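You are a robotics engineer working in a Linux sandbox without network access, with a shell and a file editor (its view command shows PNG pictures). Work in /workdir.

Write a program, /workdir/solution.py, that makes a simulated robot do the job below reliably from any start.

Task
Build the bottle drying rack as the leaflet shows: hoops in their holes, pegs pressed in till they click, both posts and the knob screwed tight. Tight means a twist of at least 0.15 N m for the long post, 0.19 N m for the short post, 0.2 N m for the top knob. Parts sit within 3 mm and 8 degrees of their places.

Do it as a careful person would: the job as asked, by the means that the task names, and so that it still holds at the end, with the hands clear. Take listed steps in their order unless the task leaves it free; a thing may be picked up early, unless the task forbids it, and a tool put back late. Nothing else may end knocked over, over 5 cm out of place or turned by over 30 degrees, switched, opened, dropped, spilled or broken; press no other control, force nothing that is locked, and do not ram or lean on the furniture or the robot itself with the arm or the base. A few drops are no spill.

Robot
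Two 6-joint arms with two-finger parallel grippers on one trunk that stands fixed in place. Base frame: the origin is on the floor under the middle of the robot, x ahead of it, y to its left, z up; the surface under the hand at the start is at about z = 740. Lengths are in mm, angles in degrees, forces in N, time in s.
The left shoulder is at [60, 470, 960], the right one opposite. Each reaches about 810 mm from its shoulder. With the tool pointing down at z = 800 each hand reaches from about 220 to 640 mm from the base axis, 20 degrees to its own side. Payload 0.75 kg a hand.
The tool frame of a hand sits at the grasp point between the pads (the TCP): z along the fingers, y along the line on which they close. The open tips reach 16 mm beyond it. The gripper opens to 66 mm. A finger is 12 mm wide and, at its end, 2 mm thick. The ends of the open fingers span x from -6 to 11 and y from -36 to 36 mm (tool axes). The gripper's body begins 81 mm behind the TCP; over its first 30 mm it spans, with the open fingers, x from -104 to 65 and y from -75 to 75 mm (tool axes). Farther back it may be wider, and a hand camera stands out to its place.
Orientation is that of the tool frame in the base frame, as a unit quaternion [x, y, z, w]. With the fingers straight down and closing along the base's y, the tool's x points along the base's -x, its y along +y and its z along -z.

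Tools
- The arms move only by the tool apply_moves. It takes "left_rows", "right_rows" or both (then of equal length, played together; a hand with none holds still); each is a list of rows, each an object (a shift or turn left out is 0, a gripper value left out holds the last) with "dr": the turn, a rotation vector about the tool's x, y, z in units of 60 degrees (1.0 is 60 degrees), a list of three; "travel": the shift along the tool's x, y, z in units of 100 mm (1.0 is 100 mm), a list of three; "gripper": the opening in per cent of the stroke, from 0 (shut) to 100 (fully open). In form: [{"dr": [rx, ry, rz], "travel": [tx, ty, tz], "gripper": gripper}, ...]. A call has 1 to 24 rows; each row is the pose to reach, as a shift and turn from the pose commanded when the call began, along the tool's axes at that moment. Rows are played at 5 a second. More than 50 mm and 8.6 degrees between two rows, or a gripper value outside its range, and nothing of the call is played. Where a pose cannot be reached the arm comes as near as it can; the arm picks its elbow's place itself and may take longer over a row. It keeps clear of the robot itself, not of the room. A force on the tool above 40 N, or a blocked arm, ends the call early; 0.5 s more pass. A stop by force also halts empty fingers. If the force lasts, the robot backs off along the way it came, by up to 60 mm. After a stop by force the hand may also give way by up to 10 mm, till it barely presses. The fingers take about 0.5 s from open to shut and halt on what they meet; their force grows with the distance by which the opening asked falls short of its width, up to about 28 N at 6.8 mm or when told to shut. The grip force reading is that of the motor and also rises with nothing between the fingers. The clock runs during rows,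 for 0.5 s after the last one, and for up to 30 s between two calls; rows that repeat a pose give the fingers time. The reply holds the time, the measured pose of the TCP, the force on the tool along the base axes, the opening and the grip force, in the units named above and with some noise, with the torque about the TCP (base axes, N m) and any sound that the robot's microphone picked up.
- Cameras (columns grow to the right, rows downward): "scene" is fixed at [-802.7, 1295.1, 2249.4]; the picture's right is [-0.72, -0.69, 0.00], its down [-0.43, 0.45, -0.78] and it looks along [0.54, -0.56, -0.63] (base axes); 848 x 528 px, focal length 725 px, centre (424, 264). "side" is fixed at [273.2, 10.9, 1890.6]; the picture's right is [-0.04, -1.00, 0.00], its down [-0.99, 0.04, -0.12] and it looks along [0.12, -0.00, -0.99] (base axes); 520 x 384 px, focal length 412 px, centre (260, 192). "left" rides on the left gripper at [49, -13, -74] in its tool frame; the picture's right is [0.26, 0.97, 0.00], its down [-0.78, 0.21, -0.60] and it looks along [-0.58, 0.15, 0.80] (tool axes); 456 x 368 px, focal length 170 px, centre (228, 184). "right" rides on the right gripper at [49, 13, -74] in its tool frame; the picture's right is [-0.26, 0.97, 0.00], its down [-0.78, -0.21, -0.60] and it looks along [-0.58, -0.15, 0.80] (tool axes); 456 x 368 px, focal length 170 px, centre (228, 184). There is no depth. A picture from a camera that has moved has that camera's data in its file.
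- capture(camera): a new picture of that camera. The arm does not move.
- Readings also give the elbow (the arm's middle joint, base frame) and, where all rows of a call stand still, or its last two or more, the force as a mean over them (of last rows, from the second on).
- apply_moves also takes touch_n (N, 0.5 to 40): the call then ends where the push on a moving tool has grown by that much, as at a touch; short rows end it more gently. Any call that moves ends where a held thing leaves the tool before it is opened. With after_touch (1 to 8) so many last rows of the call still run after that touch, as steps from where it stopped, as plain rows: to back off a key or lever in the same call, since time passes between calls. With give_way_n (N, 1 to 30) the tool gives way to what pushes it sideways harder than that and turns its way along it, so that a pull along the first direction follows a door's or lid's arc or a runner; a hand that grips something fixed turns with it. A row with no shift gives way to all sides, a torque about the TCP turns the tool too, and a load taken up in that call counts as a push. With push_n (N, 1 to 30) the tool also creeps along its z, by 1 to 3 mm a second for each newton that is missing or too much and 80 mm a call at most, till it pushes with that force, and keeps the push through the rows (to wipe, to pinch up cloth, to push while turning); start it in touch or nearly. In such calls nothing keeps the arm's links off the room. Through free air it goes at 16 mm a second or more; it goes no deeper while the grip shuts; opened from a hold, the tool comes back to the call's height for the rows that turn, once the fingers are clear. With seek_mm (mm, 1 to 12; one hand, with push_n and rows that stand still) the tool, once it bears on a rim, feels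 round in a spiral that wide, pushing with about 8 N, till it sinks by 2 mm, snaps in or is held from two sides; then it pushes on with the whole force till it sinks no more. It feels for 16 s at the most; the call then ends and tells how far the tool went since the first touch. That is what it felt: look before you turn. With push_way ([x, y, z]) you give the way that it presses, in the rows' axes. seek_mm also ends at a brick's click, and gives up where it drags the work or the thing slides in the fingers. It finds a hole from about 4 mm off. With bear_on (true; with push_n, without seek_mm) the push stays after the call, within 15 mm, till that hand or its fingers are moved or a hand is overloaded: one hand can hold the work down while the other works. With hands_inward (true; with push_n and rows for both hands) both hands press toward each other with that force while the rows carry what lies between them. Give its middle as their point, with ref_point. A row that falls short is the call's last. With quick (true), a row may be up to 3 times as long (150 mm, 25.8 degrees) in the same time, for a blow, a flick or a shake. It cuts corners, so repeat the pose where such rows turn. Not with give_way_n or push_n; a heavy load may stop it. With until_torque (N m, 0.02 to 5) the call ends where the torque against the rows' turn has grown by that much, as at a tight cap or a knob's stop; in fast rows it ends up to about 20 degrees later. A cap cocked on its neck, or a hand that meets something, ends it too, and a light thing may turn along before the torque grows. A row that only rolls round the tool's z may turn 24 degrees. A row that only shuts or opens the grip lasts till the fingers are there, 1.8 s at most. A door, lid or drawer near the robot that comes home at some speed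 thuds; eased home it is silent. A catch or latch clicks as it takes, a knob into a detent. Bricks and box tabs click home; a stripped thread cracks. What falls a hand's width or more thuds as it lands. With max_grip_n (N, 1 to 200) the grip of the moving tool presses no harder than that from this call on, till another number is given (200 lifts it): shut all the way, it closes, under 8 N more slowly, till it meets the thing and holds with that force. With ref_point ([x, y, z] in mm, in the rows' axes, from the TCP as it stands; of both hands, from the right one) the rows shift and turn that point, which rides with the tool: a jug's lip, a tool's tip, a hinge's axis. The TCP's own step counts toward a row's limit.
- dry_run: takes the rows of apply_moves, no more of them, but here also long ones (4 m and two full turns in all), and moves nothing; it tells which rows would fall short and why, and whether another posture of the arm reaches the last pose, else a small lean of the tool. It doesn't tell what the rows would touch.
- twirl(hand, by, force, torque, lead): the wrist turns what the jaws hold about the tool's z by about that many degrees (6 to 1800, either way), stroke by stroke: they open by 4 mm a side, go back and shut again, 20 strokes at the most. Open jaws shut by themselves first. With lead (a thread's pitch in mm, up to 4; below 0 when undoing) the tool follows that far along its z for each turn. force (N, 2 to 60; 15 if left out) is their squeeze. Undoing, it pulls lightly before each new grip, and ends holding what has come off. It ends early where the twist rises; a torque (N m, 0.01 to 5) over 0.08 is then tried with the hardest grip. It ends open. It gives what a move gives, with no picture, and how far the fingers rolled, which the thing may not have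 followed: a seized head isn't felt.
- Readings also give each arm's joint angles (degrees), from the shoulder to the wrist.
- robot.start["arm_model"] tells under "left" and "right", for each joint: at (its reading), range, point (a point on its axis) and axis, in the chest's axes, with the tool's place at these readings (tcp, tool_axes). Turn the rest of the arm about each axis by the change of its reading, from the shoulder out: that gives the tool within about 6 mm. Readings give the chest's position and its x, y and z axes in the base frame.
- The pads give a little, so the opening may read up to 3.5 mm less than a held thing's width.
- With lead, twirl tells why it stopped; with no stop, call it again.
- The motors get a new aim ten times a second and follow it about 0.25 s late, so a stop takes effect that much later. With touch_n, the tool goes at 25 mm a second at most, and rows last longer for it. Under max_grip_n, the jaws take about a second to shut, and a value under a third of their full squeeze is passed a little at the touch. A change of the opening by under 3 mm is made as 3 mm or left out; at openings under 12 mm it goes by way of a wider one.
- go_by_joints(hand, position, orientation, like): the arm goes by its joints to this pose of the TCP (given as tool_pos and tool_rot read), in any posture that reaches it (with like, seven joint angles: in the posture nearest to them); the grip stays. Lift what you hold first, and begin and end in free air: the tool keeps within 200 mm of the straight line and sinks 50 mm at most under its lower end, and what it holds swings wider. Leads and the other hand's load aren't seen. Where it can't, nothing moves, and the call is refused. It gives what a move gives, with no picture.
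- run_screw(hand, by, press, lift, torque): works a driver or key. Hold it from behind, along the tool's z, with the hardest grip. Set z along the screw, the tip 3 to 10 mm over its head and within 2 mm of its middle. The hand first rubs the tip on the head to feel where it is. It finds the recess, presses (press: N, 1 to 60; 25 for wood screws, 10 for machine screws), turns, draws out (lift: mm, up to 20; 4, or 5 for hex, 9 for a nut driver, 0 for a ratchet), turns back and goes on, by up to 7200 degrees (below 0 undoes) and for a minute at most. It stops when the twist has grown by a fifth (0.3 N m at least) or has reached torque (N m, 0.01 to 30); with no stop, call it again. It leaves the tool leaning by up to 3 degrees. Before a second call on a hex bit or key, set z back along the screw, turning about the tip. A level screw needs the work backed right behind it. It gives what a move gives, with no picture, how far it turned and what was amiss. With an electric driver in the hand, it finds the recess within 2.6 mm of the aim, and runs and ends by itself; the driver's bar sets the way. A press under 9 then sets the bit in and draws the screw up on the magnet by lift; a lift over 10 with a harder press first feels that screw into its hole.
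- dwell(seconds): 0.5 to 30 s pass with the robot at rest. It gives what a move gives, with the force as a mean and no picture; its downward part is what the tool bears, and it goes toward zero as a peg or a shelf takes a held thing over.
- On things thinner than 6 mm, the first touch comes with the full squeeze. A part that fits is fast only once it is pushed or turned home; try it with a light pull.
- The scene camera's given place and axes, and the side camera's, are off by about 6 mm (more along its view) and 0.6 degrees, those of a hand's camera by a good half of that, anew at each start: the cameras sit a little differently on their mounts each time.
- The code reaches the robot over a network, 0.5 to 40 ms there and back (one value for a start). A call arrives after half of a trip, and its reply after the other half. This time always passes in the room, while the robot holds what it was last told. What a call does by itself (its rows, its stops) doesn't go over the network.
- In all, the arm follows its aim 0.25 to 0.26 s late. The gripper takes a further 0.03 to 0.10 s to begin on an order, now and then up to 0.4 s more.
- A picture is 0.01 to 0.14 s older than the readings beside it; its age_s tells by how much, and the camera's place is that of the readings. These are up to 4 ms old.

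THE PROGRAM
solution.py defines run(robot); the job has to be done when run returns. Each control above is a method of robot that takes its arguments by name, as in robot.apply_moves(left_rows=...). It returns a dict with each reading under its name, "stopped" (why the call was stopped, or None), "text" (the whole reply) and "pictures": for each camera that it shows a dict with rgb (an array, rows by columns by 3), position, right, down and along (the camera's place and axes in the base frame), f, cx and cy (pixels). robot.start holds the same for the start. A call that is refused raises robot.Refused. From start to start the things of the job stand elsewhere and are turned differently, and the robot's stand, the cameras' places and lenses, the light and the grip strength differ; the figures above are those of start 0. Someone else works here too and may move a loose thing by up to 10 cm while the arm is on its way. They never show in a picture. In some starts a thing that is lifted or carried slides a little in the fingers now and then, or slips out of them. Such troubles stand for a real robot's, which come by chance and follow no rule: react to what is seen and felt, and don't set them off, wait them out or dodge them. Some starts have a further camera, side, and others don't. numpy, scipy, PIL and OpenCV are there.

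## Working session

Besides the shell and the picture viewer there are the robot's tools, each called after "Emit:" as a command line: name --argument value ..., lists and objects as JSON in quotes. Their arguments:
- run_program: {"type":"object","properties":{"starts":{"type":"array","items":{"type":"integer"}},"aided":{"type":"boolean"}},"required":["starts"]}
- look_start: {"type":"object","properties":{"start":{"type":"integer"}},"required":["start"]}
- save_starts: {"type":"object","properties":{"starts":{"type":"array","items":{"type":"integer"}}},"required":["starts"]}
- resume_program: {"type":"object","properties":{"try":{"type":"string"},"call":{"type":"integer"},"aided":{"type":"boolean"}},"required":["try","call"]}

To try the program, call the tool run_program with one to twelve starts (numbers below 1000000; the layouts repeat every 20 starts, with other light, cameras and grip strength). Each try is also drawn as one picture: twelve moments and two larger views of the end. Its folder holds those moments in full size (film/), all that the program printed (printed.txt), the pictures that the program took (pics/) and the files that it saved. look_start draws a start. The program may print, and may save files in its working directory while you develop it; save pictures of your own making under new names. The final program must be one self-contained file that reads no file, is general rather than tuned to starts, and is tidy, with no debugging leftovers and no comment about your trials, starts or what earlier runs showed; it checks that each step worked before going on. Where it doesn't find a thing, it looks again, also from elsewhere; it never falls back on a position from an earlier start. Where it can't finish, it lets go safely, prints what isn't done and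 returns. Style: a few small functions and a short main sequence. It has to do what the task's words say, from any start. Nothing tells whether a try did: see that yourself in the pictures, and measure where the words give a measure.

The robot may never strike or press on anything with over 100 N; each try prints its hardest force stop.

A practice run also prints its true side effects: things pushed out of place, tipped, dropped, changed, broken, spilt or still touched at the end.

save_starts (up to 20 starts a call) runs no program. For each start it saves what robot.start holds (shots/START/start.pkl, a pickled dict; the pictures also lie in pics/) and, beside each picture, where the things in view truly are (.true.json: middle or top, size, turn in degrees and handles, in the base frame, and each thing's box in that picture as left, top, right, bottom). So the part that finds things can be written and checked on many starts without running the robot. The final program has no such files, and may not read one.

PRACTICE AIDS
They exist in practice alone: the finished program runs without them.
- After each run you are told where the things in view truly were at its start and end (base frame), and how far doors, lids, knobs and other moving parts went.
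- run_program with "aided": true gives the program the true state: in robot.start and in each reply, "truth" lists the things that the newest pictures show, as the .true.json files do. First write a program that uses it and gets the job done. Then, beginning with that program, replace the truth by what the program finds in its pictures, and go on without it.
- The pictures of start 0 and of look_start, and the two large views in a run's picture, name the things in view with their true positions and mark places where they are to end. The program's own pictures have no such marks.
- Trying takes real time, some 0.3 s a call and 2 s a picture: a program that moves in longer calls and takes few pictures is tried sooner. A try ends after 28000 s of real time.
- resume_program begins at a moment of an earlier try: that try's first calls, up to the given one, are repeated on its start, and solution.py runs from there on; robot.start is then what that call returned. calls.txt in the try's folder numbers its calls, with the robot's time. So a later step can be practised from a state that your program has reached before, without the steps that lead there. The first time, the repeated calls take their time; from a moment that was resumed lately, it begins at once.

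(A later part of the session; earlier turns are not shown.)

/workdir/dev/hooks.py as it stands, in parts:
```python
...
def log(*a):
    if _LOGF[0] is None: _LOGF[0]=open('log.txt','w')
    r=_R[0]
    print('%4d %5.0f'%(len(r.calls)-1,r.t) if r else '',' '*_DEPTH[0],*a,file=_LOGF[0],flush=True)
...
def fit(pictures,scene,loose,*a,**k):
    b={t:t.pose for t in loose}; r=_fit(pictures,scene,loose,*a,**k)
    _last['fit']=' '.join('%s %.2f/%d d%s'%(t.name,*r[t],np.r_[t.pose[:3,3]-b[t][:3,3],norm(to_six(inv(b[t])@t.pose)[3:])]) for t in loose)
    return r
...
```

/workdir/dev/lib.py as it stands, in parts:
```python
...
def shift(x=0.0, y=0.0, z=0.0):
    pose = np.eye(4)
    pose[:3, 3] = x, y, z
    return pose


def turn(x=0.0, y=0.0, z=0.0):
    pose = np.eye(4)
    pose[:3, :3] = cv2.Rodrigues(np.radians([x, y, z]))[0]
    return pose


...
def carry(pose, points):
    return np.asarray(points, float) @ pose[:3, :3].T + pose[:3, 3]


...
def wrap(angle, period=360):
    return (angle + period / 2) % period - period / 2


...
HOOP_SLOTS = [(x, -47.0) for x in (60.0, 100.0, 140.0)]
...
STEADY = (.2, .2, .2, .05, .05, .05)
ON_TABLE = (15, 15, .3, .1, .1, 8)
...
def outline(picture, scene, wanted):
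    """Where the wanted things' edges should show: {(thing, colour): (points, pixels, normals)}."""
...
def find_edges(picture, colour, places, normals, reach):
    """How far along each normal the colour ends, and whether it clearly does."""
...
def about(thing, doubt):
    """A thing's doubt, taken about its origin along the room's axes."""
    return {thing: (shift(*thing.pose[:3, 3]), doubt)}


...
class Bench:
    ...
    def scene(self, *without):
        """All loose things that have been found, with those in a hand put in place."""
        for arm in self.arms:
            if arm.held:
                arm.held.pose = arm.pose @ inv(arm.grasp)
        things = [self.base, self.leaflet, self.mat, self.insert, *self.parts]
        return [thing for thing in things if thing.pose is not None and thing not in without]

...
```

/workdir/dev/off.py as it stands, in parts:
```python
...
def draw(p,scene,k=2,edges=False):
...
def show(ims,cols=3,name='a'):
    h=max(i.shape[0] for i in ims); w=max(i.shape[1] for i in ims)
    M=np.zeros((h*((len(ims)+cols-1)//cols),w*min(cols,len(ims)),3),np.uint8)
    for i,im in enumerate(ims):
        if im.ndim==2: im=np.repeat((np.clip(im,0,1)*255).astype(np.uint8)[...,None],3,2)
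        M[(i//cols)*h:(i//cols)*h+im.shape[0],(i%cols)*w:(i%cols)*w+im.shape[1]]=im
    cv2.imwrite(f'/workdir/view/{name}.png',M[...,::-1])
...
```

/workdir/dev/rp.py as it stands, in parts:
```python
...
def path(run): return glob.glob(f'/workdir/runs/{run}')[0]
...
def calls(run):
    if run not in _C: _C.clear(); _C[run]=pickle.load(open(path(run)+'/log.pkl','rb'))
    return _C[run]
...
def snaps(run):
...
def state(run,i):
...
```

```bash
cd /workdir; python3 dev/st.py 016 | cut -c1-700; grep -n "" runs/016_start103/log.txt | sed -n '1,95p' | grep -v "glance rack base 0.[6-9]" | cut -c1-230
```

```text
100 DD h h h o@10 o@13 o@13 [204 pick the green peg is not where it was seen] [238 pick the green peg is not where it was seen] [270 count_parts no green peg is to be seen] g@13 g@13 [345 pick the green peg is not where it was seen] g@13 lp2 (3T0.00) y P sp (4T-0.33) b [687 start_thread the top knob does not go in] [779 start_thread the top knob does not go in] [879 start_thread the top knob does not go in] P [1023 start_thread the top knob does not go in] tk10 [1209 tighten the top knob does not get tight] [1315 tighten the top knob does not get tight] [1421 tighten the top knob does not get tight] [1527 tighten the top knob does not get tight] [1633 tighten the top knob does not get tight]
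101 DD h h h DD o@10 o@13 o@13 g2@16 g@13 g@13 lp2 (4T-0.32) y P sp (4F0.41) b [611 start_thread the top knob does not go in] [707 start_thread the top knob does not go in] [800 start_thread the top knob does not go in] P [938 start_thread the top knob does not go in] [1045 start_thread the top knob does not go in] [1135 start_thread the top knob does not go in] P END | 1147 1670
103 [47 count_parts no orange peg is to be seen] P DD h h h DDDDDDDDDDDDDD [367 drag the rack base is not where it was seen] D [402 drag the rack base is not where it was seen] D o@13 o@13 o@10 g2@13 g@13 g@13 {605 [] stopped in row 7 (right hand): the held thing left the tool; the co} [605 roll the right arm stopped in row 7 (right hand): the held t] [638 count_parts no short post is to be seen] [666 count_parts no short post is to be seen] [694 count_parts no long post is to be seen] [722 count_parts no short post is to be seen] [750 count_parts no long post is to be seen] END | 750 1312
104 D h h h o@13 o@13 o@13 g@13 g@10 g@10 {264 [] stopped in row 7 (right hand): the held thing left the tool; the co} [264 roll the right arm stopped in row 7 (right hand): the held t] [297 start_thread there is no way to bring the long post to its p] [327 pick the long post is not where it was seen] [359 count_parts no short post is to be seen] [390 pick the long post is not where it was seen] [436 pick the long post is not where it was seen] Traceback | 436 735
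106 DDD h2 h h D o@19 o@13 o@13 g@13 g@16 g@13 {325 [] stopped in row 7 (right hand): the held thing left the tool; the co} [325 roll the right arm stopped in row 7 (right hand): the held t] [358 count_parts no long post is to be seen] [386 count_parts no long post is to be seen] [414 count_parts no long post is to be seen] [442 count_parts no long post is to be seen] [470 count_parts no long post is to be seen] END | 470 795
108 P DDDDD h h h DDDDDD o@13 o@13 o@16 g@13 g@10 g2@13 lp (3T-0.31) y P P sp (4T-0.36) b [718 start_thread the top knob does not go in] [804 start_thread the top knob does not go in] [892 start_thread the top knob does not go in] P [1029 start_thread the top knob does not go in] [1119 start_thread the top knob does not go in] [1210 start_thread the top knob does not go in] P END | 1221 1816
109 DDD h h h2 DD o@16 o@13 o@13 g@13 g@13 g@13 lp (3T-0.27) y P sp (4F0.36) b [604 start_thread the top knob does not go in] [698 start_thread the top knob does not go in] [794 start_thread the top knob does not go in] P [931 start_thread the top knob does not go in] [1028 start_thread the top knob does not go in] [1124 start_thread the top knob does not go in] P END | 1135 1689
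114 [49 count_parts no short post is to be seen] [77 count_parts no short post is to be seen] DD h h h DDDDD o@10 o@13 o@16 g@16 g@10 g@13 lp (4T0.07) y P P sp (4T-0.33) b {616 ['heard: thud'] stopped in row 13 (right hand): the held thing left th} [616 travel the right arm stopped in row 13 (right hand): the hel] P [791 start_thread the top knob does not go in] [888 start_thread the top knob does not go in] P [1058 start_thread the top knob does not go in] [1181 start_thread the top knob does not go in] [1306 start_thread the top knob does not go in] P END | 1317 1988
116 P DDD h2 h h DD o@16 o@10 o@13 g@13 g@16 g@13 lp (3F0.35) y sp (4T-0.09) b [611 start_thread the top knob does not go in] [704 start_thread the top knob does not go in] [804 start_thread the top knob does not go in] [809 recover the rack base is not where it was seen] [814 recover the rack base is not where it was seen] [819 recover the rack base is not where it was seen] P END | 830 1285
117 DDD h h h o2@13 o2@13 o@13 g@13 g@16 g@13 {348 [] stopped in row 4 (right hand): the held thing left the tool; the co} lp2 [353 tighten the rack base is not where it was seen] (4T0.05) y [450 travel the right arm finds no clear way] [482 travel the right arm finds no clear way] [510 travel the right arm finds no clear way] [538 travel the right arm finds no clear way] [566 travel the right arm finds no clear way] [594 travel the right arm finds no clear way] END | 594 984
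1:  47    84   locate_parts -> [('orange peg', np.float64(0.36), None), ('short post', np.float64(0.77), array([ 288., -560.,  753.,  -38.,   90.]))] base [493.6 -54.9 740.   92.4   0. ] cpu18
2:  47    84  TROUBLE in count_parts no orange peg is to be seen
3:  47    84  recover 1
4:  75   148   locate_parts -> [('short post', np.float64(0.83), array([ 289., -559.,  753.,  -36.,   90.]))] base [493.8 -54.4 739.9  92.5   0. ] cpu9
5:  75   148  recover -> ok cpu10
6:  75   148   pick ('top knob', array([ 589.2, -276.8,  739.9,  135.4,    0. ]), 'tilt 0')
7:  78   165    glance top knob 0.93/70 d[ 0.5 -0.4  0.7  1. ]
8:  80   167    glance top knob 0.86/147 d[ 0.1 -0.9  1.2  0.9]
9:  83   172   pick -> F [ 2.1  2.7 -1.9] T 0.04 open 31.0 
10:  83   172   put_down [ 474.  -617.2  740.   -15.     0. ]
11:  86   179    check_grip -> ('top knob 0.91/55 d[-0.2  0.3 -0.6  1. ]', 'truth', ([474.0, -619.0, 778.0], -34.0, 0)) 
12:  88   182    push 
13:  89   184    push -> F [-1.7  0.1  9.7] T 0.02 open 31.0 
14:  92   188   put_down -> done 
15:  92   188   best_pulls -> ((1, 0.25, 0.25), array([493.8, -54.4, 739.9,  92.5,   0. ]), array([ 55.5, 190. , 247.3]), 500) 
16:  92   188   drag ('right', array([-15.,  50.,  25.]), np.complex128(-162-43j), 'tilt 0')
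19: 107   216   drag -> (array([ 332.5, -105.8,  739.9,   84.1,    0. ]), 'rack base 0.89/221 d[ 0.  -5.1 -0.1  7.5]', [([337.0, -109.0, 755.0], 84.0, 0)]) 
20: 107   216   best_pulls -> ((1, 0.25, 0.25), array([ 332.5, -105.8,  739.9,   84.1,    0. ]), array([  9.3, 150.2,  13.6]), 26) 
21: 107   216   drag ('right', array([-15., -45.,  25.]), np.complex128(30+30j), 'tilt 0')
24: 120   237   drag -> (array([361.8, -77.9, 739.8,  86.3,   0. ]), 'rack base 0.91/227 d[ 0.5  1.3 -0.2  1.1]', [([366.0, -81.0, 755.0], 86.0, 0)]) 
25: 120   237   pick ('hoop', array([353.3, 203.5, 745.1, -83.6,   0.1]), 'tilt 16')
26: 123   246    glance hoop 0.79/81 d[-1.4 -1.2  0.9  0.3]
27: 125   247    glance hoop 0.79/178 d[-0.8 -0.4  1.2  0.2]
28: 128   252   pick -> F [-0.3 -0.2 -2.6] T -0.01 open 11.0 
29: 128   252   pecks hoop
31: 130   256   check_grip -> ('hoop 0.83/71 d[ 1.9  0.5 -1.1  0.7]', 'truth', ([420.0, -6.0, 824.0], -94.0, 1)) 
33: 136   263   push foot [ 0.  -0.3 14.9]
34: 137   264   push -> foot [ 0.4 -1.2 12.2]F [ 0.4 -2.4  6.8] T 0.01 open 11.0 
35: 138   266   press -> 4 foot [-0.1  0.4  9. ]F [ 0.2 -2.3  1.6] T 0.09 open 11.0 
36: 139   267   press -> 6 foot [-1.3  2.   1.3]F [-0.5  0.2  1.4] T -0.07 open 11.0 
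37: 139   267   push foot [-1.3  2.   1.3]
38: 140   268   push -> foot [-0.2  0.5  0.7]F [-1.4  0.2  5.7] T -0.05 open 11.0 
40: 144   272   attach ('hoop', array([ 60. , -47. ,  18. , 180. ,   0.8]), 'hoop 0.69/81 d[ 0.1 -0.2  0.3  0.8]', '', '')
41: 144   272   pick ('hoop', array([345.2, 272.9, 745.5, -83.8,   0.1]), 'tilt 8')
42: 146   276    glance hoop 0.92/77 d[-0.5 -1.4  0.8  0.5]
43: 148   278    glance hoop 0.89/154 d[-0.1 -0.1  0.6  0.1]
44: 151   283   pick -> F [ 0.1 -0.6 -1.9] T 0.00 open 11.0 
45: 151   283   pecks hoop
47: 153   287   check_grip -> ('hoop 0.82/62 d[ 0.5 -0.1 -1.7  0.1]', 'truth', ([420.0, 34.0, 826.0], -94.0, 0)) 
49: 159   294   push foot [-0.9  0.5 15. ]
50: 160   296   push -> foot [ 0.1 -0.5 11. ]F [-1.  -0.6  3.7] T 0.02 open 11.0 
51: 161   297   press -> 4 foot [-0.6  0.5  5.9]F [ 1.  -1.6  2.6] T -0.08 open 11.0 
52: 161   297   push foot [-0.6  0.5  5.9]
53: 162   298   push -> foot [0.3 0.4 0.1]F [-0.7  0.   4.3] T -0.03 open 11.0 
55: 166   302   attach ('hoop', array([ 100. ,  -47. ,   18. , -179.5,    0.9]), 'hoop 0.74/74 d[-0.  -0.   0.6  1. ]', '', '')
56: 166   302   pick ('hoop', array([337.1, 342.5, 743.9, -83.5,   0. ]), 'tilt 0')
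57: 168   307    glance hoop 0.94/67 d[-0.9 -1.1  1.8  0.4]
58: 170   308    glance hoop 0.93/143 d[-0.2 -0.4  1.1  0. ]
59: 173   314   pick -> F [ 0.5  0.6 -2.6] T -0.02 open 11.0 
60: 173   314   pecks hoop
62: 175   318   check_grip -> ('hoop 0.90/58 d[-2.1  0.3 -3.4  0.9]', 'truth', ([423.0, 73.0, 822.0], -94.0, 2)) 
64: 178   322   push foot [ 0.6 -0.4 15. ]
65: 179   323   push -> foot [-1.2 -0.3  6.8]F [-0.2 -0.3  1.5] T 0.08 open 11.0 
66: 180   324   press -> 4 foot [-1.3  0.3  3.5]F [-3.9  3.7  4.1] T -0.02 open 11.0 
67: 180   324   push foot [-1.3  0.3  3.5]
68: 181   326   push -> foot [-0.7 -1.4  3.2]F [-2.2  0.6  9.6] T -0.01 open 11.0 
70: 185   330   attach ('hoop', array([ 140. ,  -47. ,   18. , -180. ,    0.4]), 'hoop 0.83/69 d[ 0.   0.3 -0.9  0.4]', '', '')
71: 185   330   best_pulls -> ((0, 1, 0.7), array([361.4, -77.7, 740.4,  86.3,   0.2]), array([  0. , 137.7,  84.4]), 223) 
72: 185   330   drag ('left', array([105.,  40.,  25.]), np.complex128(168+0j), 'tilt 24')
75: 198   355   drag -> (array([476.2, -81.1, 740.2,  57. ,   0. ]), 'rack base 0.89/362 d[-6.1  1.6  0.2  4.2]', [([481.0, -84.0, 755.0], 57.0, 0)]) 
76: 198   355   best_pulls -> ((0, 1, 0.7), array([476.2, -81.1, 740.2,  57. ,   0. ]), array([ 90. , 156.6, 280.1]), 296) 
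77: 198   355   drag ('right', array([-145.,   50.,   25.]), np.complex128(-43+162j), 'tilt 0')
80: 213   384   drag -> (array([463.5,  16.5, 739.8,  30.7,   0. ]), 'rack base 0.81/262 d[-1.9  0.4 -0.2  0.1]', [([469.0, 14.0, 755.0], 31.0, 0)]) 
81: 213   384   best_pulls -> ((0, 1, 0.7), array([463.5,  16.5, 739.8,  30.7,   0. ]), array([ 66.6,  13.8, 439. ]), 274) 
82: 213   384   drag ('right', array([-15., -45.,  25.]), np.complex128(-0-126j), 'tilt 12')
85: 226   406   drag -> (array([ 460.6, -105.6,  740. ,   31.8,    0. ]), 'rack base 0.87/289 d[-2.8 -0.7 -0.   3.1]', [([465.0, -109.0, 755.0], 32.0, 0)]) 
86: 226   406   best_pulls -> ((0, 1, 0.7), array([ 460.6, -105.6,  740. ,   31.8,    0. ]), array([139.7, 118.1, 254.9]), 264) 
87: 226   406   drag ('right', array([-145.,   50.,   25.]), np.complex128(168j), 'tilt 0')
90: 240   430   drag -> (array([460.8,  -9.1, 739.8,   5.3,   0. ]), 'rack base 0.82/280 d[-1.6  0.9 -0.2  0.5]', [([466.0, -13.0, 755.0], 5.0, 0)]) 
91: 240   430   best_pulls -> ((0, 1, 0.7), array([460.8,  -9.1, 739.8,   5.3,   0. ]), array([134.3,  19.3, 381.5]), 373) 
92: 240   430   drag ('right', array([-15., -45.,  25.]), np.complex128(-49-49j), 'tilt 0')
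95: 253   452   drag -> (array([414.6, -61. , 739.9,   2.7,   0. ]), 'rack base 0.81/303 d[-0.5  0.7 -0.1  0.2]', [([419.0, -65.0, 755.0], 2.0, 0)]) 
```

```bash
cd /workdir && grep -n "" runs/016_start103/log.txt | sed -n '96,175p' | grep -v "glance rack base 0.[6-9]" | sed 's/np.complex128//; s/array//g' | cut -c1-200 | head -50; grep -A8 "tighten long post" runs/016_start117/log.txt | head -24 | cut -c1-200;  grep -B12 "tighten long post" runs/016_start117/log.txt | head -14 | cut -c1-200
```

```text
96: 253   452   best_pulls -> ((0, 1, 0.7), ([414.6, -61. , 739.9,   2.7,   0. ]), ([141. ,  35.3, 239.2]), 100) 
97: 253   452   drag ('right', ([105.,  40.,  25.]), (28-48j), 'tilt 24')
100: 266   473   drag -> (([441.2, -95.3, 739.8,  -8.8,   0. ]), 'rack base 0.83/333 d[ 3.9 -2.1 -0.2  3.4]', [([445.0, -99.0, 755.0], -9.0, 0)]) 
101: 266   473   best_pulls -> ((0, 1, 0.7), ([441.2, -95.3, 739.8,  -8.8,   0. ]), ([205.6,  70.9, 214.5]), 292) 
102: 266   473   drag ('right', ([-145.,  -45.,   25.]), (112j), 'tilt 0')
105: 279   495   drag -> (([446.9, -30.9, 739.7, -26.6,   0.1]), 'rack base 0.82/416 d[ 0.3  1.5 -0.3  0.2]', [([452.0, -35.0, 755.0], -27.0, 0)]) 
106: 279   495   best_pulls -> ((0, 1, 0.7), ([446.9, -30.9, 739.7, -26.6,   0.1]), ([187. ,   5.8, 264.4]), 162) 
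107: 279   495   drag ('right', ([-145.,  -45.,   25.]), (-7+27j), 'tilt 0')
110: 292   514   drag -> (([442.1, -15. , 739.8, -30.9,   0.1]), 'rack base 0.75/412 d[-0.9  1.2 -0.2  0.2]', [([447.0, -19.0, 755.0], -31.0, 0)]) 
111: 292   514   best_pulls -> ((0, 1, 0.7), ([442.1, -15. , 739.8, -30.9,   0.1]), ([176.3,   0. , 265.2]), 134) 
112: 292   514   drag ('right', ([-15.,  50.,  25.]), (25-95j), 'tilt 24')
115: 306   537   drag -> (([ 473.9, -115.1,  739.7,  -30.2,    0. ]), 'rack base 0.81/399 d[ 5.5 -0.5 -0.3  6. ]', [([478.0, -119.0, 755.0], -30.0, 0)]) 
116: 306   537   best_pulls -> ((0, 1, 0.7), ([ 473.9, -115.1,  739.7,  -30.2,    0. ]), ([271.7,  88.3, 197. ]), 335) 
117: 306   537   drag ('right', ([-145.,  -45.,   25.]), (-42+73j), 'tilt 0')
120: 321   560   drag -> (([425.2, -66.3, 739.7, -40.5,   0.1]), 'rack base 0.75/438 d[-2.3  0.1 -0.3  0.9]', [([429.0, -70.0, 755.0], -41.0, 0)]) 
121: 321   560   best_pulls -> ((0, 1, 0.7), ([425.2, -66.3, 739.7, -40.5,   0.1]), ([212.2,  12.9, 143. ]), 64) 
122: 321   560   drag ('left', ([-145.,   50.,   25.]), (95+25j), 'tilt 0')
125: 335   587   drag -> (([483.7, -59.3, 740.2, -55. ,   0. ]), 'rack base 0.89/243 d[3.6 1.2 0.2 1. ]', [([488.0, -62.0, 755.0], -55.0, 0)]) 
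126: 335   587   best_pulls -> ((0, 1, 0.7), ([483.7, -59.3, 740.2, -55. ,   0. ]), ([248.6,  33.2, 195.6]), 289) 
127: 335   587   drag ('right', ([-15., -45.,  25.]), (-81-22j), 'tilt 0')
130: 349   618   drag -> (([403.5, -78.7, 739.8, -48.9,   0. ]), 'rack base 0.72/442 d[-2.6  4.8 -0.2  5.9]', [([408.0, -82.0, 755.0], -49.0, 0)]) 
131: 349   618   best_pulls -> ((0, 1, 0.7), ([403.5, -78.7, 739.8, -48.9,   0. ]), ([214.4,   6.4,  64.7]), 51) 
132: 349   618   drag ('left', ([-145.,  -45.,   25.]), (49+49j), 'tilt 0')
135: 364   645   drag -> (([438.8, -52.6, 740.2, -62.3,   0. ]), 'rack base 0.89/225 d[-0.5 -0.8  0.2  0.9]', [([443.0, -55.0, 755.0], -62.0, 0)]) 
136: 364   645   best_pulls -> ((0, 1, 0.7), ([438.8, -52.6, 740.2, -62.3,   0. ]), ([209. ,   4.9, 102.7]), 180) 
137: 364   645   drag ('right', ([105.,  40.,  25.]), (-54-14j), 'tilt 12')
138: 367   656    glance rack base 0.41/511 d[ 0.1  0.5 -0.7  0.3]
139: 367   656   TROUBLE in drag the rack base is not where it was seen
140: 367   656  recover 1
141: 400   712   locate_parts -> [('short post', np.float64(0.75), ([ 288., -560.,  753.,  -23.,   90.]))] base [438.6 -52.  740.1 -62.1   0.1] cpu7
142: 400   712  recover -> ok cpu8
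143: 400   712   best_pulls -> ((0, 1, 0.7), ([438.6, -52. , 740.1, -62.1,   0.1]), ([208.7,   4.2, 103.8]), 170) 
144: 400   712   drag ('right', ([105.,  40.,  25.]), (-68-18j), 'tilt 12')
145: 402   726    glance rack base 0.40/514 d[ 0.5  0.5 -1.   0.1]
146: 402   726   TROUBLE in drag the rack base is not where it was seen
147: 402   726  recover 2
148: 435   782   locate_parts -> [('short post', np.float64(0.81), ([ 289., -558.,  753.,  -22.,   90.]))] base [438.7 -52.  740.1 -62.1   0.1] cpu9
149: 435   782  recover -> ok cpu10
150: 435   782   best_pulls -> ((0, 1, 0.7), ([438.7, -52. , 740.1, -62.1,   0.1]), ([208.8,   4.2, 104. ]), 170) 
151: 435   782   drag ('right', ([105.,  40.,  25.]), (-68-18j), 'tilt 12')
152: 437   798    glance rack base 0.48/523 d[ 0.3  0.  -0.8  0.1]
153: 439   800    glance rack base 0.48/943 d[ 0.2 -0.2 -0.4  0.3]
154: 448   815   drag -> (([390.5, -61.6, 739.7, -72.7,   0. ]), 'rack base 0.74/432 d[ 2.5  1.8 -0.3  1.4]', [([395.0, -65.0, 755.0], -73.0, 0)]) 
155: 448   815   pick ('orange peg', ([448.8, 213.7, 745.1, -28.9,   0.2]), 'tilt 16')
156: 451   824    glance orange peg 0.77/66 d[-1.6 -0.3  1.5  2.3]
157: 453   825    glance orange peg 0.74/136 d[-0.4 -0.1  0.8  2. ]
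158: 456   830   pick -> F [ 0.3  0.2 -2.5] T 0.01 open 11.0 
159: 456   830   pecks orange peg
161: 458   834   check_grip -> ('orange peg 1.00/47 d[ 0.6 -1.1 -0.7  0.8]', 'truth', ([343.0, -66.0, 829.0], -90.0, 1)) 
163: 460   836   check_grip -> ('orange peg 1.00/45 d[-0.3  0.4 -0.3  0.5]', 'truth', ([348.0, -65.0, 818.0], -90.0, 1)) 
 351   558  tighten long post
 353   562   glance rack base 0.17/672 d[-0.8  0.7 -0.   1.4]
 353   562  TROUBLE in tighten the rack base is not where it was seen
 353   562  recover 1
 385   616   locate_parts -> [('short post', np.float64(0.76), array([ 349., -385.,  759.,   90.,   90.]))] base [ 366.9  -39.5  739.9 -140.3    0.3] 
 385   616  recover -> ok cpu4
 385   616  tighten long post
 387   625   glance rack base 0.81/643 d[ 1.9  2.1 -0.1  0.1]
 392   635   roll -> 280 False q6 130 F [ 0.8  1.6 -0.9] T 0.10 open 25.2 
 393   637   roll -> 20 False q6 150 F [ 0.6  2.4 -0.2] T 0.07 open 25.2 
 399   645   glance rack base 0.78/678 d[-0.2 -2.3  0.   0.2]
 403   654   roll -> 280 False q6 129 F [1.1 2.1 2.5] T 0.05 open 24.8 
 404   656   roll -> 20 False q6 149 F [0.1 1.3 1.7] T 0.09 open 24.8 
 410   664   glance rack base 0.83/646 d[ 0.  -0.   0.1  0.1]
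 415   674   roll -> 280 False q6 130 F [ 0.3  0.6 -0.6] T 0.06 open 24.4 
 336   531   roll -> 300 False q6 149 foot [-0.4 -0.1  8.4]F [-0.7 -1.4  0. ] T 0.03 open 24.4 
 341   543   glance rack base 0.86/485 d[-0.2 -0.1  0.1  0.1]
 341   543   check_grip -> ('long post 0.32/63 d[2.5 2.4 0.8 1. ]', 'truth', ([330.0, -134.0, 852.0], -46.0, 1)) 
 343   546   glance rack base 0.84/487 d[ 0.1  0.2 -0.   0.1]
 343   546   check_grip -> ('long post 0.25/63 d[2.3 2.5 0.3 0.7]', 'truth', ([330.0, -134.0, 838.0], -45.0, 0)) 
 344   548   push foot [ 0.2 -1.1 16.3]
 345   549   push -> foot [ 0.6  0.6 11.5]F [ 0.5 -0.3  2.2] T -0.02 open 24.4 
 346   550   press -> 4 foot [-0.7 -0.3  7.5]F [1.5 0.5 1.9] T 0.07 open 24.4 
 348   554    !! [] stopped in row 4 (right hand): the held thing left the tool; the commanded pose is now the measured one
 348   554   roll -> 300 True q6 -85 foot [  5.3 -10.2   5.1]F [-0.3 -0.9  0.4] T 0.01 open 0.0 
 348   554   fasten foot [  5.3 -10.2   5.1]F [-0.3 -0.9  0.4] T 0.01 open 0.0
 348   554    attach ('long post', array([ 105.,   40.,   18., -165.,    0.]), 'long post 0.25/63 d[2.3 2.5 0.3 0.7]', '', '')
 351   558  tighten long post
 353   562   glance rack base 0.17/672 d[-0.8  0.7 -0.   1.4]
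```

View /workdir/runs/016_start103/film.png

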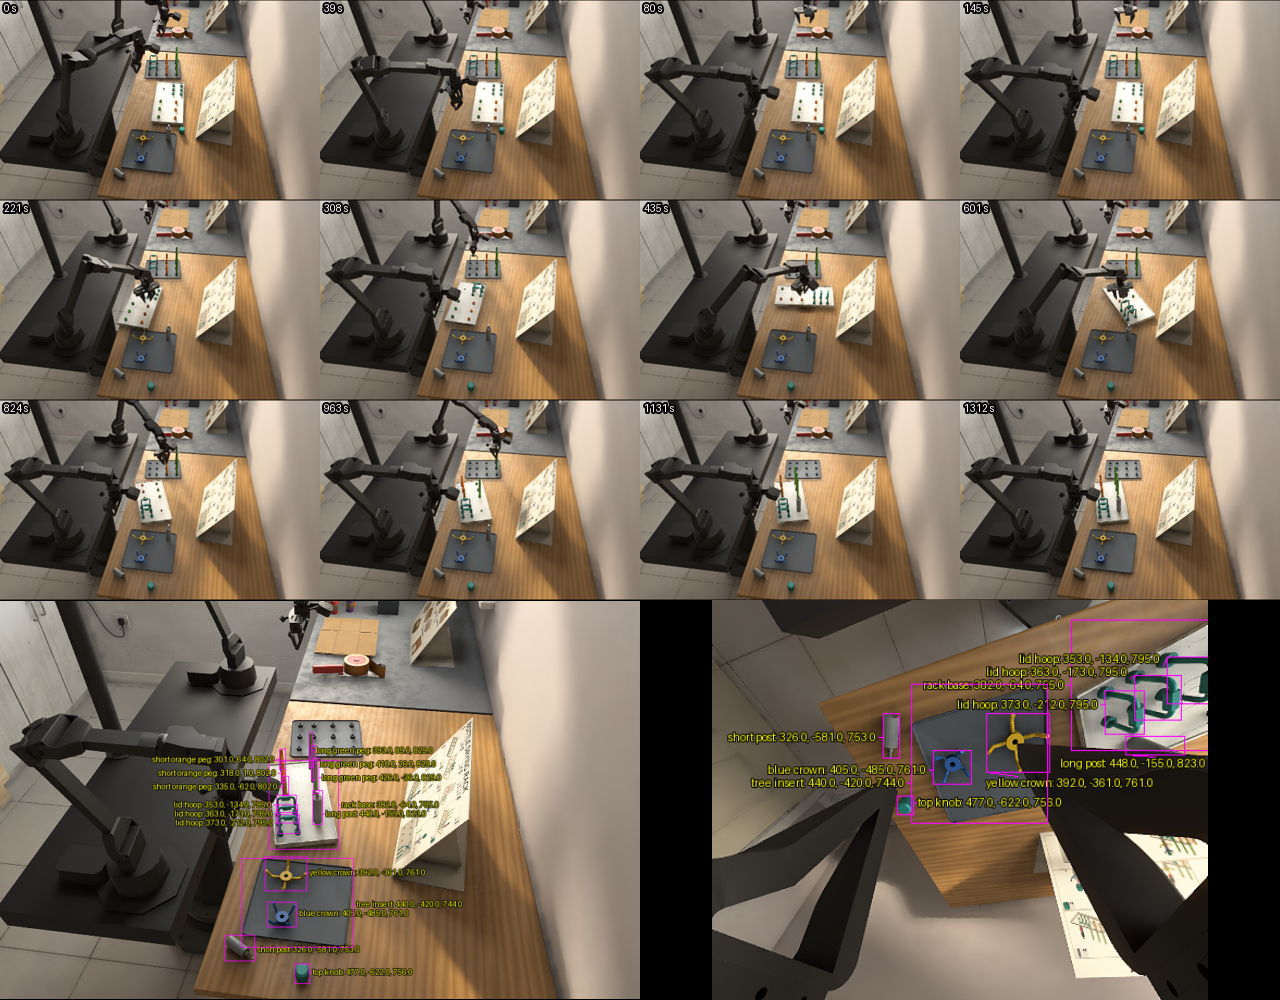

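```bash
cd /workdir && for s in 103 104 106 117; do echo == $s; sed -n "/pick ('long post/,/left the tool/p" runs/016_start$s/log.txt | grep -v "glance rack" | sed 's/array//' | cut -c1-190 | head -22; done; cd dev; python3 - <<'E'
from rp import *
for s,i in((103,605),(104,264),(106,325),(117,348)):
    C=calls(f'016_start{s}')
    for j in (i-1,i):
        r=C[j][2]; print(s,j,r['right_tool_pos'],r['right_opening'],r['right_contact_force'],r['right_torque'],r['right_joint angles'])
E
```

```text
== 103
 586  1011   pick ('long post', ([ 521.8, -341. ,  744.7,   27.1,    0.1]), 'tilt 0')
 589  1020    glance long post 0.83/100 d[ 0.1 -0.4 -0.2  0.4]
 591  1022    glance long post 0.86/220 d[0.1 0.  0.1 0.6]
 595  1029   pick -> F [-0.2  0.4 -1.9] T 0.03 open 24.6 
 595  1029   pecks long post
 597  1032   check_grip -> ('long post 0.85/109 d[1.  0.8 0.2 0.5]', 'truth', ([459.0, -153.0, 852.0], -70.0, 1)) 
 599  1034   check_grip -> ('long post 0.83/109 d[-0.1 -0.   0.1  0. ]', 'truth', ([467.0, -153.0, 839.0], -70.0, 1)) 
 602  1038   push foot [ 0.2 -0.  15.8]
 603  1039   push -> foot [-0.5 -0.5  9.7]F [-0.2 -0.2  0.9] T 0.06 open 24.6 
 604  1040   press -> 4 foot [ 0.2 -0.3  6.5]F [-1.6 -1.7  0.1] T -0.06 open 24.6 
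 605  1042    !! [] stopped in row 7 (right hand): the held thing left the tool; the commanded pose is now the measured one
== 104
 246   388   pick ('long post', ([ 476.3, -244.4,  745.3,   31.2,    0.1]), 'tilt 0')
 249   397    glance long post 0.86/97 d[-0.8 -0.7  0.8  2.5]
 251   398    glance long post 0.82/210 d[-0.  -0.  -0.1  0.9]
 256   406   pick -> F [ 0.8 -0.6 -2.6] T 0.00 open 24.3 
 256   406   pecks long post
 258   409   check_grip -> ('long post 0.76/100 d[0.8 0.9 0.  0.2]', 'truth', ([369.0, -54.0, 852.0], -66.0, 0)) 
 260   411   check_grip -> ('long post 0.77/100 d[-0.   0.1  0.2  0.2]', 'truth', ([372.0, -55.0, 839.0], -66.0, 1)) 
 261   412   push foot [ 0.2 -0.6 15.1]
 262   414   push -> foot [ 0.6  0.7 10.1]F [0.9 1.  0.9] T -0.03 open 24.3 
 263   415   press -> 4 foot [-0.3 -0.6  5.6]F [-1.1 -4.4  0. ] T 0.03 open 24.3 
 264   417    !! [] stopped in row 7 (right hand): the held thing left the tool; the commanded pose is now the measured one
 325   526   pick ('long post', ([ 183.6, -263.9,  752.6,   -0.2,   90. ]), 'tilt 64')
 327   536    glance long post 0.26/133 d[-7.9 -1.  -0.   0.4]
 327   536   TROUBLE in pick the long post is not where it was seen
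 327   536  recover 3
 359   590   locate_parts -> [('long post', np.float64(0.54), ([ 537., -341.,  753.,   32.,   90.])), ('short post', np.float64(0.3), None)] base [ 335.9   55.5  740.  -101.4    0.2] cpu7
 359   590  recover -> ok cpu8
 359   590   TROUBLE in count_parts no short post is to be seen
 359   590  recover 4
 387   642   locate_parts -> [('long post', np.float64(0.52), ([183., 145., 753.,  87.,  90.])), ('short post', np.float64(0.77), array([ 567., -314.,  753.,   15.,   90.]))] base [ 336.1   
 387   642  recover -> ok cpu7
 387   642   plan -> none 
== 106
 309   500   pick ('long post', ([ 521.2, -303.8,  744.6,   13.5,    0. ]), 'tilt 0')
 312   509    glance long post 0.88/94 d[0.6 1.4 0.2 1. ]
 314   511    glance long post 0.86/206 d[-0.1  0.2 -0.1  0.5]
 317   516   pick -> F [ 0.   0.3 -2.3] T 0.04 open 24.5 
 317   516   pecks long post
 319   519   check_grip -> ('long post 0.79/102 d[ 0.4  0.7 -0.3  0.2]', 'truth', ([397.0, -110.0, 851.0], -57.0, 1)) 
 321   521   check_grip -> ('long post 0.77/102 d[ 0.  -0.  -0.4  0.3]', 'truth', ([400.0, -115.0, 839.0], -57.0, 1)) 
 322   522   push foot [-0.8 -0.3 14.9]
 323   524   push -> foot [-0.4 -0.1  9.3]F [0.4 1.2 0. ] T -0.05 open 24.5 
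 324   525   press -> 4 foot [-1.  -0.   5.2]F [-1.9 -2.1  0.7] T 0.08 open 24.5 
 325   527    !! [] stopped in row 7 (right hand): the held thing left the tool; the commanded pose is now the measured one
== 117
 317   498   pick ('long post', ([ 470.6, -351.8,  745.5,   12.1,    0.2]), 'tilt 0')
 321   508    glance long post 0.87/94 d[-0.3 -0.7 -0.2  1.3]
 323   510    glance long post 0.85/206 d[ 0.1 -0.  -0.5  0.8]
 326   515   pick -> F [ 0.8  0.7 -2.5] T -0.05 open 24.8 
 326   515   pecks long post
 328   518   check_grip -> ('long post 0.82/101 d[0.3 0.3 0.6 0.4]', 'truth', ([324.0, -133.0, 852.0], -45.0, 0)) 
 330   520   check_grip -> ('long post 0.77/99 d[ 0.1 -0.   0.3  0.3]', 'truth', ([328.0, -133.0, 837.0], -45.0, 1)) 
 332   523   push foot [ 0.4  0.1 15.2]
 333   524   push -> foot [ 1.3  1.2 12.6]F [-1.8 -0.5  6.5] T 0.05 open 24.4 
 334   525   press -> 4 foot [0.1 0.4 8.7]F [-1.4 -2.7 -0.2] T -0.09 open 24.4 
 336   531   roll -> 300 False q6 149 foot [-0.4 -0.1  8.4]F [-0.7 -1.4  0. ] T 0.03 open 24.4 
 341   543   check_grip -> ('long post 0.32/63 d[2.5 2.4 0.8 1. ]', 'truth', ([330.0, -134.0, 852.0], -46.0, 1)) 
 343   546   check_grip -> ('long post 0.25/63 d[2.3 2.5 0.3 0.7]', 'truth', ([330.0, -134.0, 838.0], -45.0, 0)) 
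 344   548   push foot [ 0.2 -1.1 16.3]
 345   549   push -> foot [ 0.6  0.6 11.5]F [ 0.5 -0.3  2.2] T -0.02 open 24.4 
 346   550   press -> 4 foot [-0.7 -0.3  7.5]F [1.5 0.5 1.9] T 0.07 open 24.4 
 348   554    !! [] stopped in row 4 (right hand): the held thing left the tool; the commanded pose is now the measured one
103 604 [463.7, -152.0, 848.7] 24.6 [-1.6, -1.7, 0.1] [-0.08, 0.08, -0.06] [38.7, 39.5, 0.0, 71.1, -1.3, 70.6, -4.4]
103 605 [472.4, -158.0, 849.5] 0.0 [1.3, -2.3, -0.4] [0.0, 0.03, -0.05] [37.8, 39.7, 0.0, 70.5, -1.8, 70.3, -148.2]
104 263 [369.6, -57.0, 848.7] 24.3 [-1.1, -4.4, 0.0] [0.18, 0.1, 0.03] [53.5, 39.5, 0.0, 71.0, -1.1, 69.9, 4.1]
104 264 [377.8, -59.8, 849.9] 0.0 [0.2, -1.2, -0.6] [-0.06, 0.08, -0.04] [52.7, 39.6, 0.0, 70.6, -1.3, 69.7, -129.9]
106 324 [396.5, -115.4, 850.3] 24.5 [-1.9, -2.1, 0.7] [0.23, 0.11, 0.08] [44.9, 33.8, 0.0, 81.1, 4.2, 65.1, -3.1]
106 325 [406.5, -120.4, 851.0] 0.0 [1.5, 1.7, 0.6] [0.01, 0.01, 0.02] [43.9, 34.0, 0.0, 80.5, 3.7, 64.9, -132.7]
117 347 [333.0, -131.3, 848.7] 16.6 [3.7, 2.6, 0.8] [0.02, 0.03, -0.19] [52.7, 24.5, 0.0, 97.8, -4.1, 57.0, -148.7]
117 348 [336.8, -138.9, 848.2] 0.0 [-0.3, -0.9, 0.4] [-0.01, 0.04, 0.01] [51.9, 24.5, 0.0, 97.9, -4.5, 57.9, -84.6]
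```

```bash
cd /workdir; cd dev; python3 - <<'E'
from rp import *
B,a,p=state('016_start103',367)
r=fit([p],B.scene(),about(B.base,ON_TABLE),(),(7,5,3,2,2),STEADY); print(r)
for (t,c),(pts,pl,nr) in outline(p,B.scene(),{B.base}).items():
    m,cl=find_edges(p,c,pl,nr,2); print(c,len(m),np.mean(cl&(abs(m)<1)))
ims=[draw(p,B.scene())]
B,a,p=state('016_start117',437) if 0 else state('016_start116',max(i for i in snaps('016_start116') if i<=809))
ims.append(draw(p,B.scene()))
show(ims,2)
E
```

```text
{rack base: (0.41140919730219083, 511)}
white 79 0.810126582278481
green 13 0.46153846153846156
teal 168 0.5952380952380952
glossy teal 252 0.011904761904761904
```

View /workdir/view/a.png

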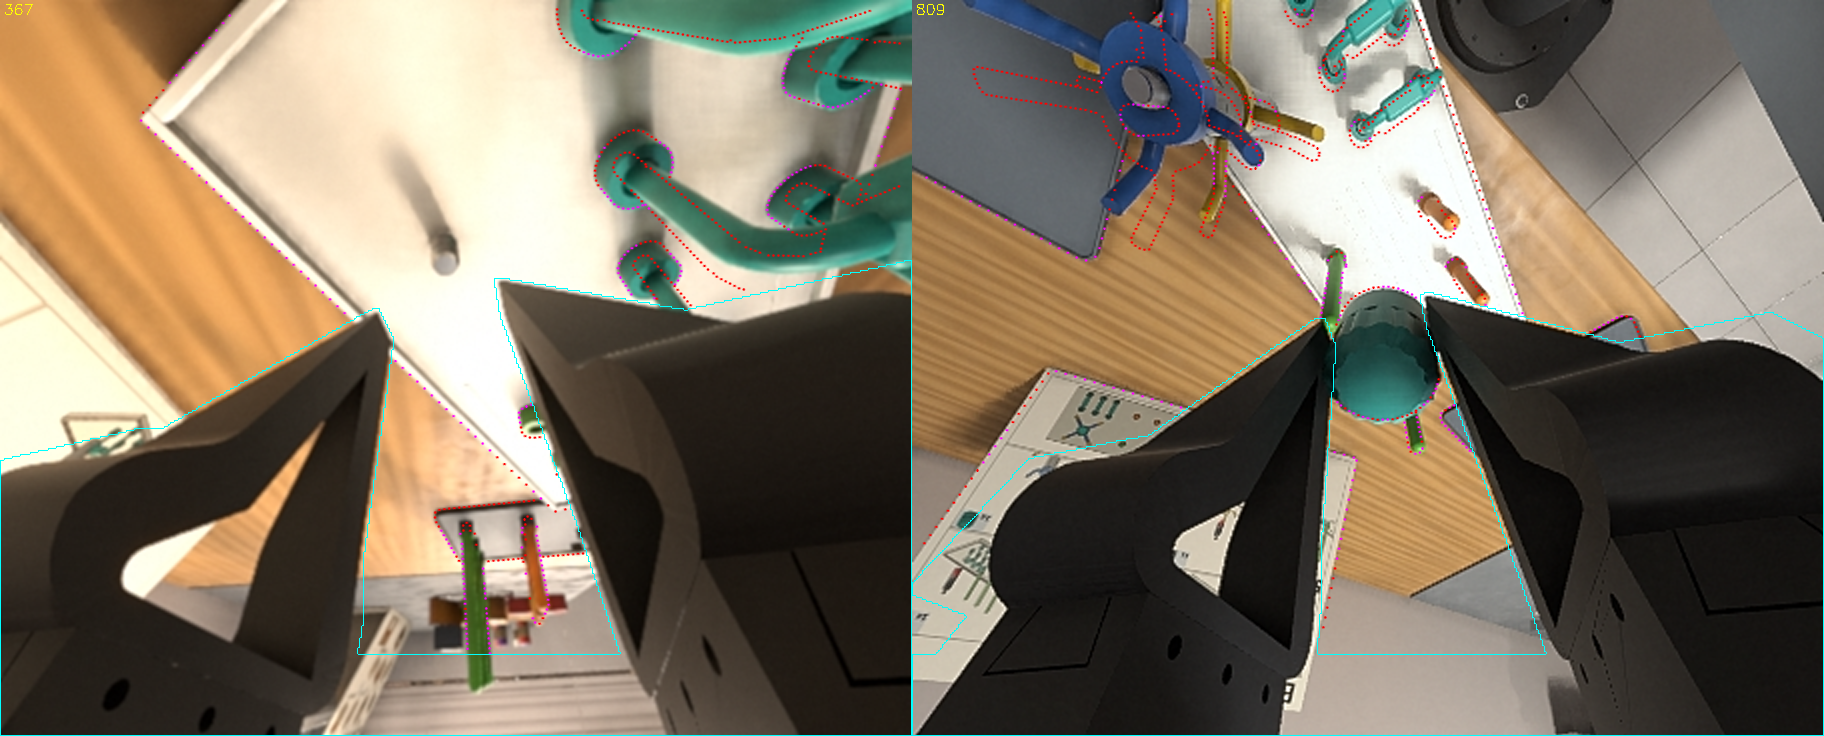

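```bash
cd /workdir/dev; cat > q3.py <<'E'
from rp import *
for run in sorted(glob.glob(f'/workdir/runs/{sys.argv[1]}_*')):
    run=run.split('/')[-1]; C=calls(run); acc={}
    for i,c in enumerate(C):
        t=c[2].get('truth')
        if not t or c[0]!='capture': continue
        b=[x for x in t if x['name']=='rack base']
        if not b or b[0]['tilt']>0: continue
        P=inv(shift(*b[0]['centre'])@turn(z=b[0]['yaw']))
        for x in t:
            if 'hoop' in x['name']:
                q=carry(P,x['centre'])
                for k,s in enumerate(HOOP_SLOTS):
                    if norm(q[:2]-s)<8 and q[2]<44: acc.setdefault(k,[]).append([*(q[:2]-s),q[2],x['tilt'],wrap(x['yaw']-b[0]['yaw'],180)])
    print(run,' | '.join('%s last %s'%(np.mean(v[:10],0)[[0,3]],np.mean(v[-30:],0)) for k,v in sorted(acc.items())))
E
python3 q3.py 016
```

```text
016_start100 [0.2 0. ] last [ 0.1 -0.2 40.   0.   0. ] | [0.1 0. ] last [-0.2 -0.2 40.   0.  -0.1] | [-0.1  0. ] last [ 0.  -0.2 40.   0.  -0.2]
016_start101 [0.2 0. ] last [-0.4  0.1 40.   0.   0. ] | [0.3 0. ] last [-0.3 -0.1 40.   0.   0.1] | [0.2 0. ] last [-0.2 -0.2 40.   0.   0.1]
016_start103 [0.4 0. ] last [ 0.1  0.9 40.   0.   0. ] | [0.4 0. ] last [ 0.4  0.4 40.   0.   0. ] | [-0.3  0. ] last [ 0.6  0.  40.   0.   0. ]
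016_start104 [0.1 0. ] last [-0.8 -0.6 40.   0.   0. ] | [0.6 0. ] last [-0.  -0.8 40.   0.   0. ] | [-1.9  3.5] last [-4.3 -1.  40.   6.   0. ]
016_start106 [-0.  0.] last [ 0.7 -0.6 40.   0.   0. ] | [0.1 0. ] last [ 0.4 -1.1 40.   0.   0. ] | [0.6 0. ] last [ 0.9 -1.  40.   0.   0. ]
016_start108 [0.8 0. ] last [-0.3 -0.2 40.   0.   0.1] | [-0.2  0. ] last [-0.3 -0.1 40.   0.   0. ] | [0.1 0. ] last [-0.  -0.4 40.   0.   0. ]
016_start109 [0.1 0. ] last [ 0.2  0.5 40.   0.  -0.3] | [-0.2  0. ] last [ 0.1  0.5 40.   0.   0.2] | [0.5 0. ] last [ 1.   0.2 40.   3.5  0. ]
016_start114 [0.1 0. ] last [-1.  0. 40.  0.  0.] | [0.4 0.9] last [-1.  0. 40.  0.  0.] | [0.1 0. ] last [-1. -1. 40.  0.  0.]
016_start116 [0.6 0. ] last [-0.3 -0.1 40.   0.   0. ] | [0.3 0. ] last [-0.4 -0.4 40.   0.  -0. ] | [0.6 0. ] last [-0.6 -0.3 40.   0.6  0.1]
016_start117 [0.4 0. ] last [-0.7 -0.6 40.   0.   0. ] | [-0.  0.] last [ 0.4 -0.6 40.   0.   0. ] | [0.3 0. ] last [ 0.1 -0.6 40.   0.   0. ]
```

```bash
cd /workdir/dev; cat > q4.py <<'E'
from rp import *
for s in sys.argv[2:]:
    run=f'{sys.argv[1]}_start{s}'; C=calls(run); last={}; out=[]
    L={int(l.split()[0]):l.split()[2:5] for l in open(path(run)+'/log.txt') if l.split() and l.split()[0].isdigit() and l.split()[2] in('pecks','tighten','drag','attach','put_down','pick')}
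    for i,c in enumerate(C):
        t=c[2].get('truth')
        if not t or c[0]!='capture': continue
        b=[x for x in t if x['name']=='rack base']
        if not b: continue
        P=inv(shift(*b[0]['centre'])@turn(z=b[0]['yaw']))
        for x in t:
            if 'hoop' in x['name']:
                q=carry(P,x['centre'])
                for k,sl in enumerate(HOOP_SLOTS):
                    if norm(q[:2]-sl)<8 and q[2]<44 and abs(x['tilt']-b[0]['tilt']-last.get(k,0))>=2:
                        last[k]=x['tilt']-b[0]['tilt']; j=max(j for j in L if j<=i); out.append(f'{i}:h{k} tilt{x["tilt"]} {q[:2]-sl} ({" ".join(L[j])})')
    print(s,out)
E
python3 q4.py 016 100 101 103 104 106 108 109 114 116 117;python3 q4.py 015 0 11 15 16 17 2 3 4 8 9; sed -n '/pecks hoop/,/pick (.orange/p' ../runs/016_start104/log.txt | tail -22 | sed 's/array//' | cut -c1-170
```

```text
100 []
101 []
103 ["306:h1 tilt3 [ 1.4 -0.7] (drag ('right', array([-145.,)", "321:h1 tilt6 [3.8 0.8] (drag ('left', array([-145.,)", '613:h1 tilt0 [0.4 0.4] (pecks long post)']
104 ["85:h2 tilt3 [-1.9 -1.3] (pick ('hoop', array([295.1,)", '272:h2 tilt6 [-4.3 -1. ] (pecks long post)']
106 []
108 []
109 ['1043:h2 tilt4 [-1.5  0.5] (pecks top knob)', '1061:h2 tilt6 [-3.7  0.7] (pecks top knob)']
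114 ["202:h1 tilt3 [ 1.5 -0.4] (drag ('right', array([105.,)", "217:h1 tilt0 [-0.9  1.4] (drag ('left', array([-145.,)"]
116 ['679:h2 tilt3 [-2.7 -1. ] (pecks top knob)', '709:h2 tilt0 [-0.5 -1.2] (pecks top knob)']
117 []
0 ["110:h2 tilt2 [-1.4 -0.2] (pick ('hoop', array([)", "132:h2 tilt0 [-0.1 -0.7] (pick ('hoop', array([)"]
11 []
15 []
16 []
17 []
2 []
3 []
4 []
8 []
9 []
  99   183   push -> foot [ 0.9 -0.3  9.2]F [-0.3  0.8  0.9] T 0.02 open 10.9 
 100   184   press -> 4 foot [0.7 0.  7. ]F [ 2.5 -1.   0.2] T -0.03 open 10.9 
 100   184   push foot [0.7 0.  7. ]
 101   186   push -> foot [ 1.1 -0.8  1.4]F [0.3 0.1 7.4] T 0.01 open 10.9 
 105   190   glance rack base 0.86/348 d[ 0.  -0.2 -0.2  0.1]
 105   190   attach ('hoop', ([100. , -47. ,  18. ,  -0.6,   0.1]), 'hoop 0.88/66 d[0.1 0.4 0.3 0.6]', '', '')
 105   190   pick ('hoop', ([293.5, 452.6, 744.7, -88.3,   0. ]), 'tilt 0')
 108   196    glance hoop 0.86/73 d[-1.2 -2.9  1.3  0.3]
 110   198    glance hoop 0.84/148 d[-0.2 -0.2  0.7  0.2]
 114   204   pick -> F [-0.4  0.  -3.1] T -0.06 open 10.9 
 114   204   pecks hoop
 117   211   glance rack base 0.86/551 d[-0.4  0.1  0.1  0.1]
 117   211   check_grip -> ('hoop 0.82/55 d[ 0.2 -0.2  0.9  0.3]', 'truth', ([292.0, 18.0, 827.0], -98.0, 1)) 
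 119   213   glance rack base 0.78/529 d[0.1 0.1 0.1 0. ]
 120   214   push foot [-0.2  0.  14.4]
 121   216   push -> foot [ 0.  -0.4  8.1]F [0.  0.5 0.5] T -0.05 open 10.9 
 122   217   press -> 4 foot [-0.7  0.4  2.4]F [-1.3  1.2  1.4] T 0.00 open 10.9 
 122   217   push foot [-0.7  0.4  2.4]
 123   218   push -> foot [-0.5 -0.4  1.5]F [ 0.1 -0.9 12.4] T 0.01 open 10.9 
 127   223   glance rack base 0.82/505 d[ 0.2 -0.1  0.1  0. ]
 127   223   attach ('hoop', ([ 60. , -47. ,  18. ,   0.3,   0.3]), 'hoop 0.83/72 d[-0.   0.4 -0.3  0.4]', '', '')
 127   223   pick ('orange peg', ([392.5, 314.3, 745. , -30.8,   0.1]), 'tilt 0')
```

```bash
cd /workdir; tail -32 runs/016_start104/log.txt | cut -c1-200 | grep -v '\^\^'; sed -n '/attach (.yellow/,/TROUBLE/p' runs/016_start117/log.txt | cut -c1-220; grep locate_parts runs/016_start117/log.txt | sed 's/np.float64//g; s/array//g' | cut -c1-200
```

```text
During handling of the above exception, another exception occurred:

Traceback (most recent call last):
  File "solution.py", line 1717, in run
    try: _run(robot); log('END')
  File "solution.py", line 1631, in run
    stand_down(bench)
  File "solution.py", line 1604, in stand_down
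    back_off(bench, arm)
  File "solution.py", line 1571, in back_off
    let_go(arm)
  File "solution.py", line 1098, in let_go
    arm.relax()
  File "solution.py", line 662, in relax
    self.play([self.pose] * 2)
  File "solution.py", line 632, in play
    self.move(steps, gripper)
  File "solution.py", line 602, in move
    stopped = self.call("apply_moves", **{self.name + "_rows": rows}, **limit)["stopped"]
  File "solution.py", line 594, in call
    raise Trouble(f"the {self.name} arm refused {control}: {reason}")
<run_path>.Trouble: the right arm refused apply_moves: row 1 steps farther than a row can; nothing moved

 450   730   attach ('yellow crown', array([ 105. ,   40. ,  113. , -178.6,    0.1]), 'yellow crown 0.94/222 d[ 0.   0.3 -1.   1.4]', [([312.0, -137.0, 868.0], 42.0, 0)], [([364.0, -39.0, 755.0], -139.0, 0)])
 450   730   plan -> none 
 450   730   pick ('short post', array([ 348.7, -384.7,  758.7,   89.9,   90. ]), 'tilt 56')
 450   730    TROUBLE in travel the right arm finds no clear way
  47    84   locate_parts -> [('short post', (0.81), ([ 349., -384.,  758.,   86.,   90.]))] base [455.6 -75.4 740.  -81.7   0. ] cpu14
 385   616   locate_parts -> [('short post', (0.76), ([ 349., -385.,  759.,   90.,   90.]))] base [ 366.9  -39.5  739.9 -140.3    0.3] 
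 482   783   locate_parts -> [('short post', (0.7), ([ 348., -385.,  758.,  -79.,   90.]))] base [ 368.2  -42.3  739.7 -139.7    0.3] 
 510   833   locate_parts -> [('short post', (0.74), ([ 348., -385.,  758.,  -27.,   90.]))] base [ 368.   -42.8  740.1 -139.8    0.3] 
 538   883   locate_parts -> [('short post', (0.76), ([ 347., -385.,  758.,  -74.,   90.]))] base [ 368.2  -42.1  739.9 -139.6    0.3] 
 566   934   locate_parts -> [('short post', (0.79), ([ 348., -385.,  758.,  -81.,   90.]))] base [ 368.2  -42.4  739.7 -139.7    0.3] 
 594   984   locate_parts -> [('short post', (0.76), ([ 348., -386.,  758.,   57.,   90.]))] base [ 367.9  -42.9  740.2 -139.8    0.3] 
```

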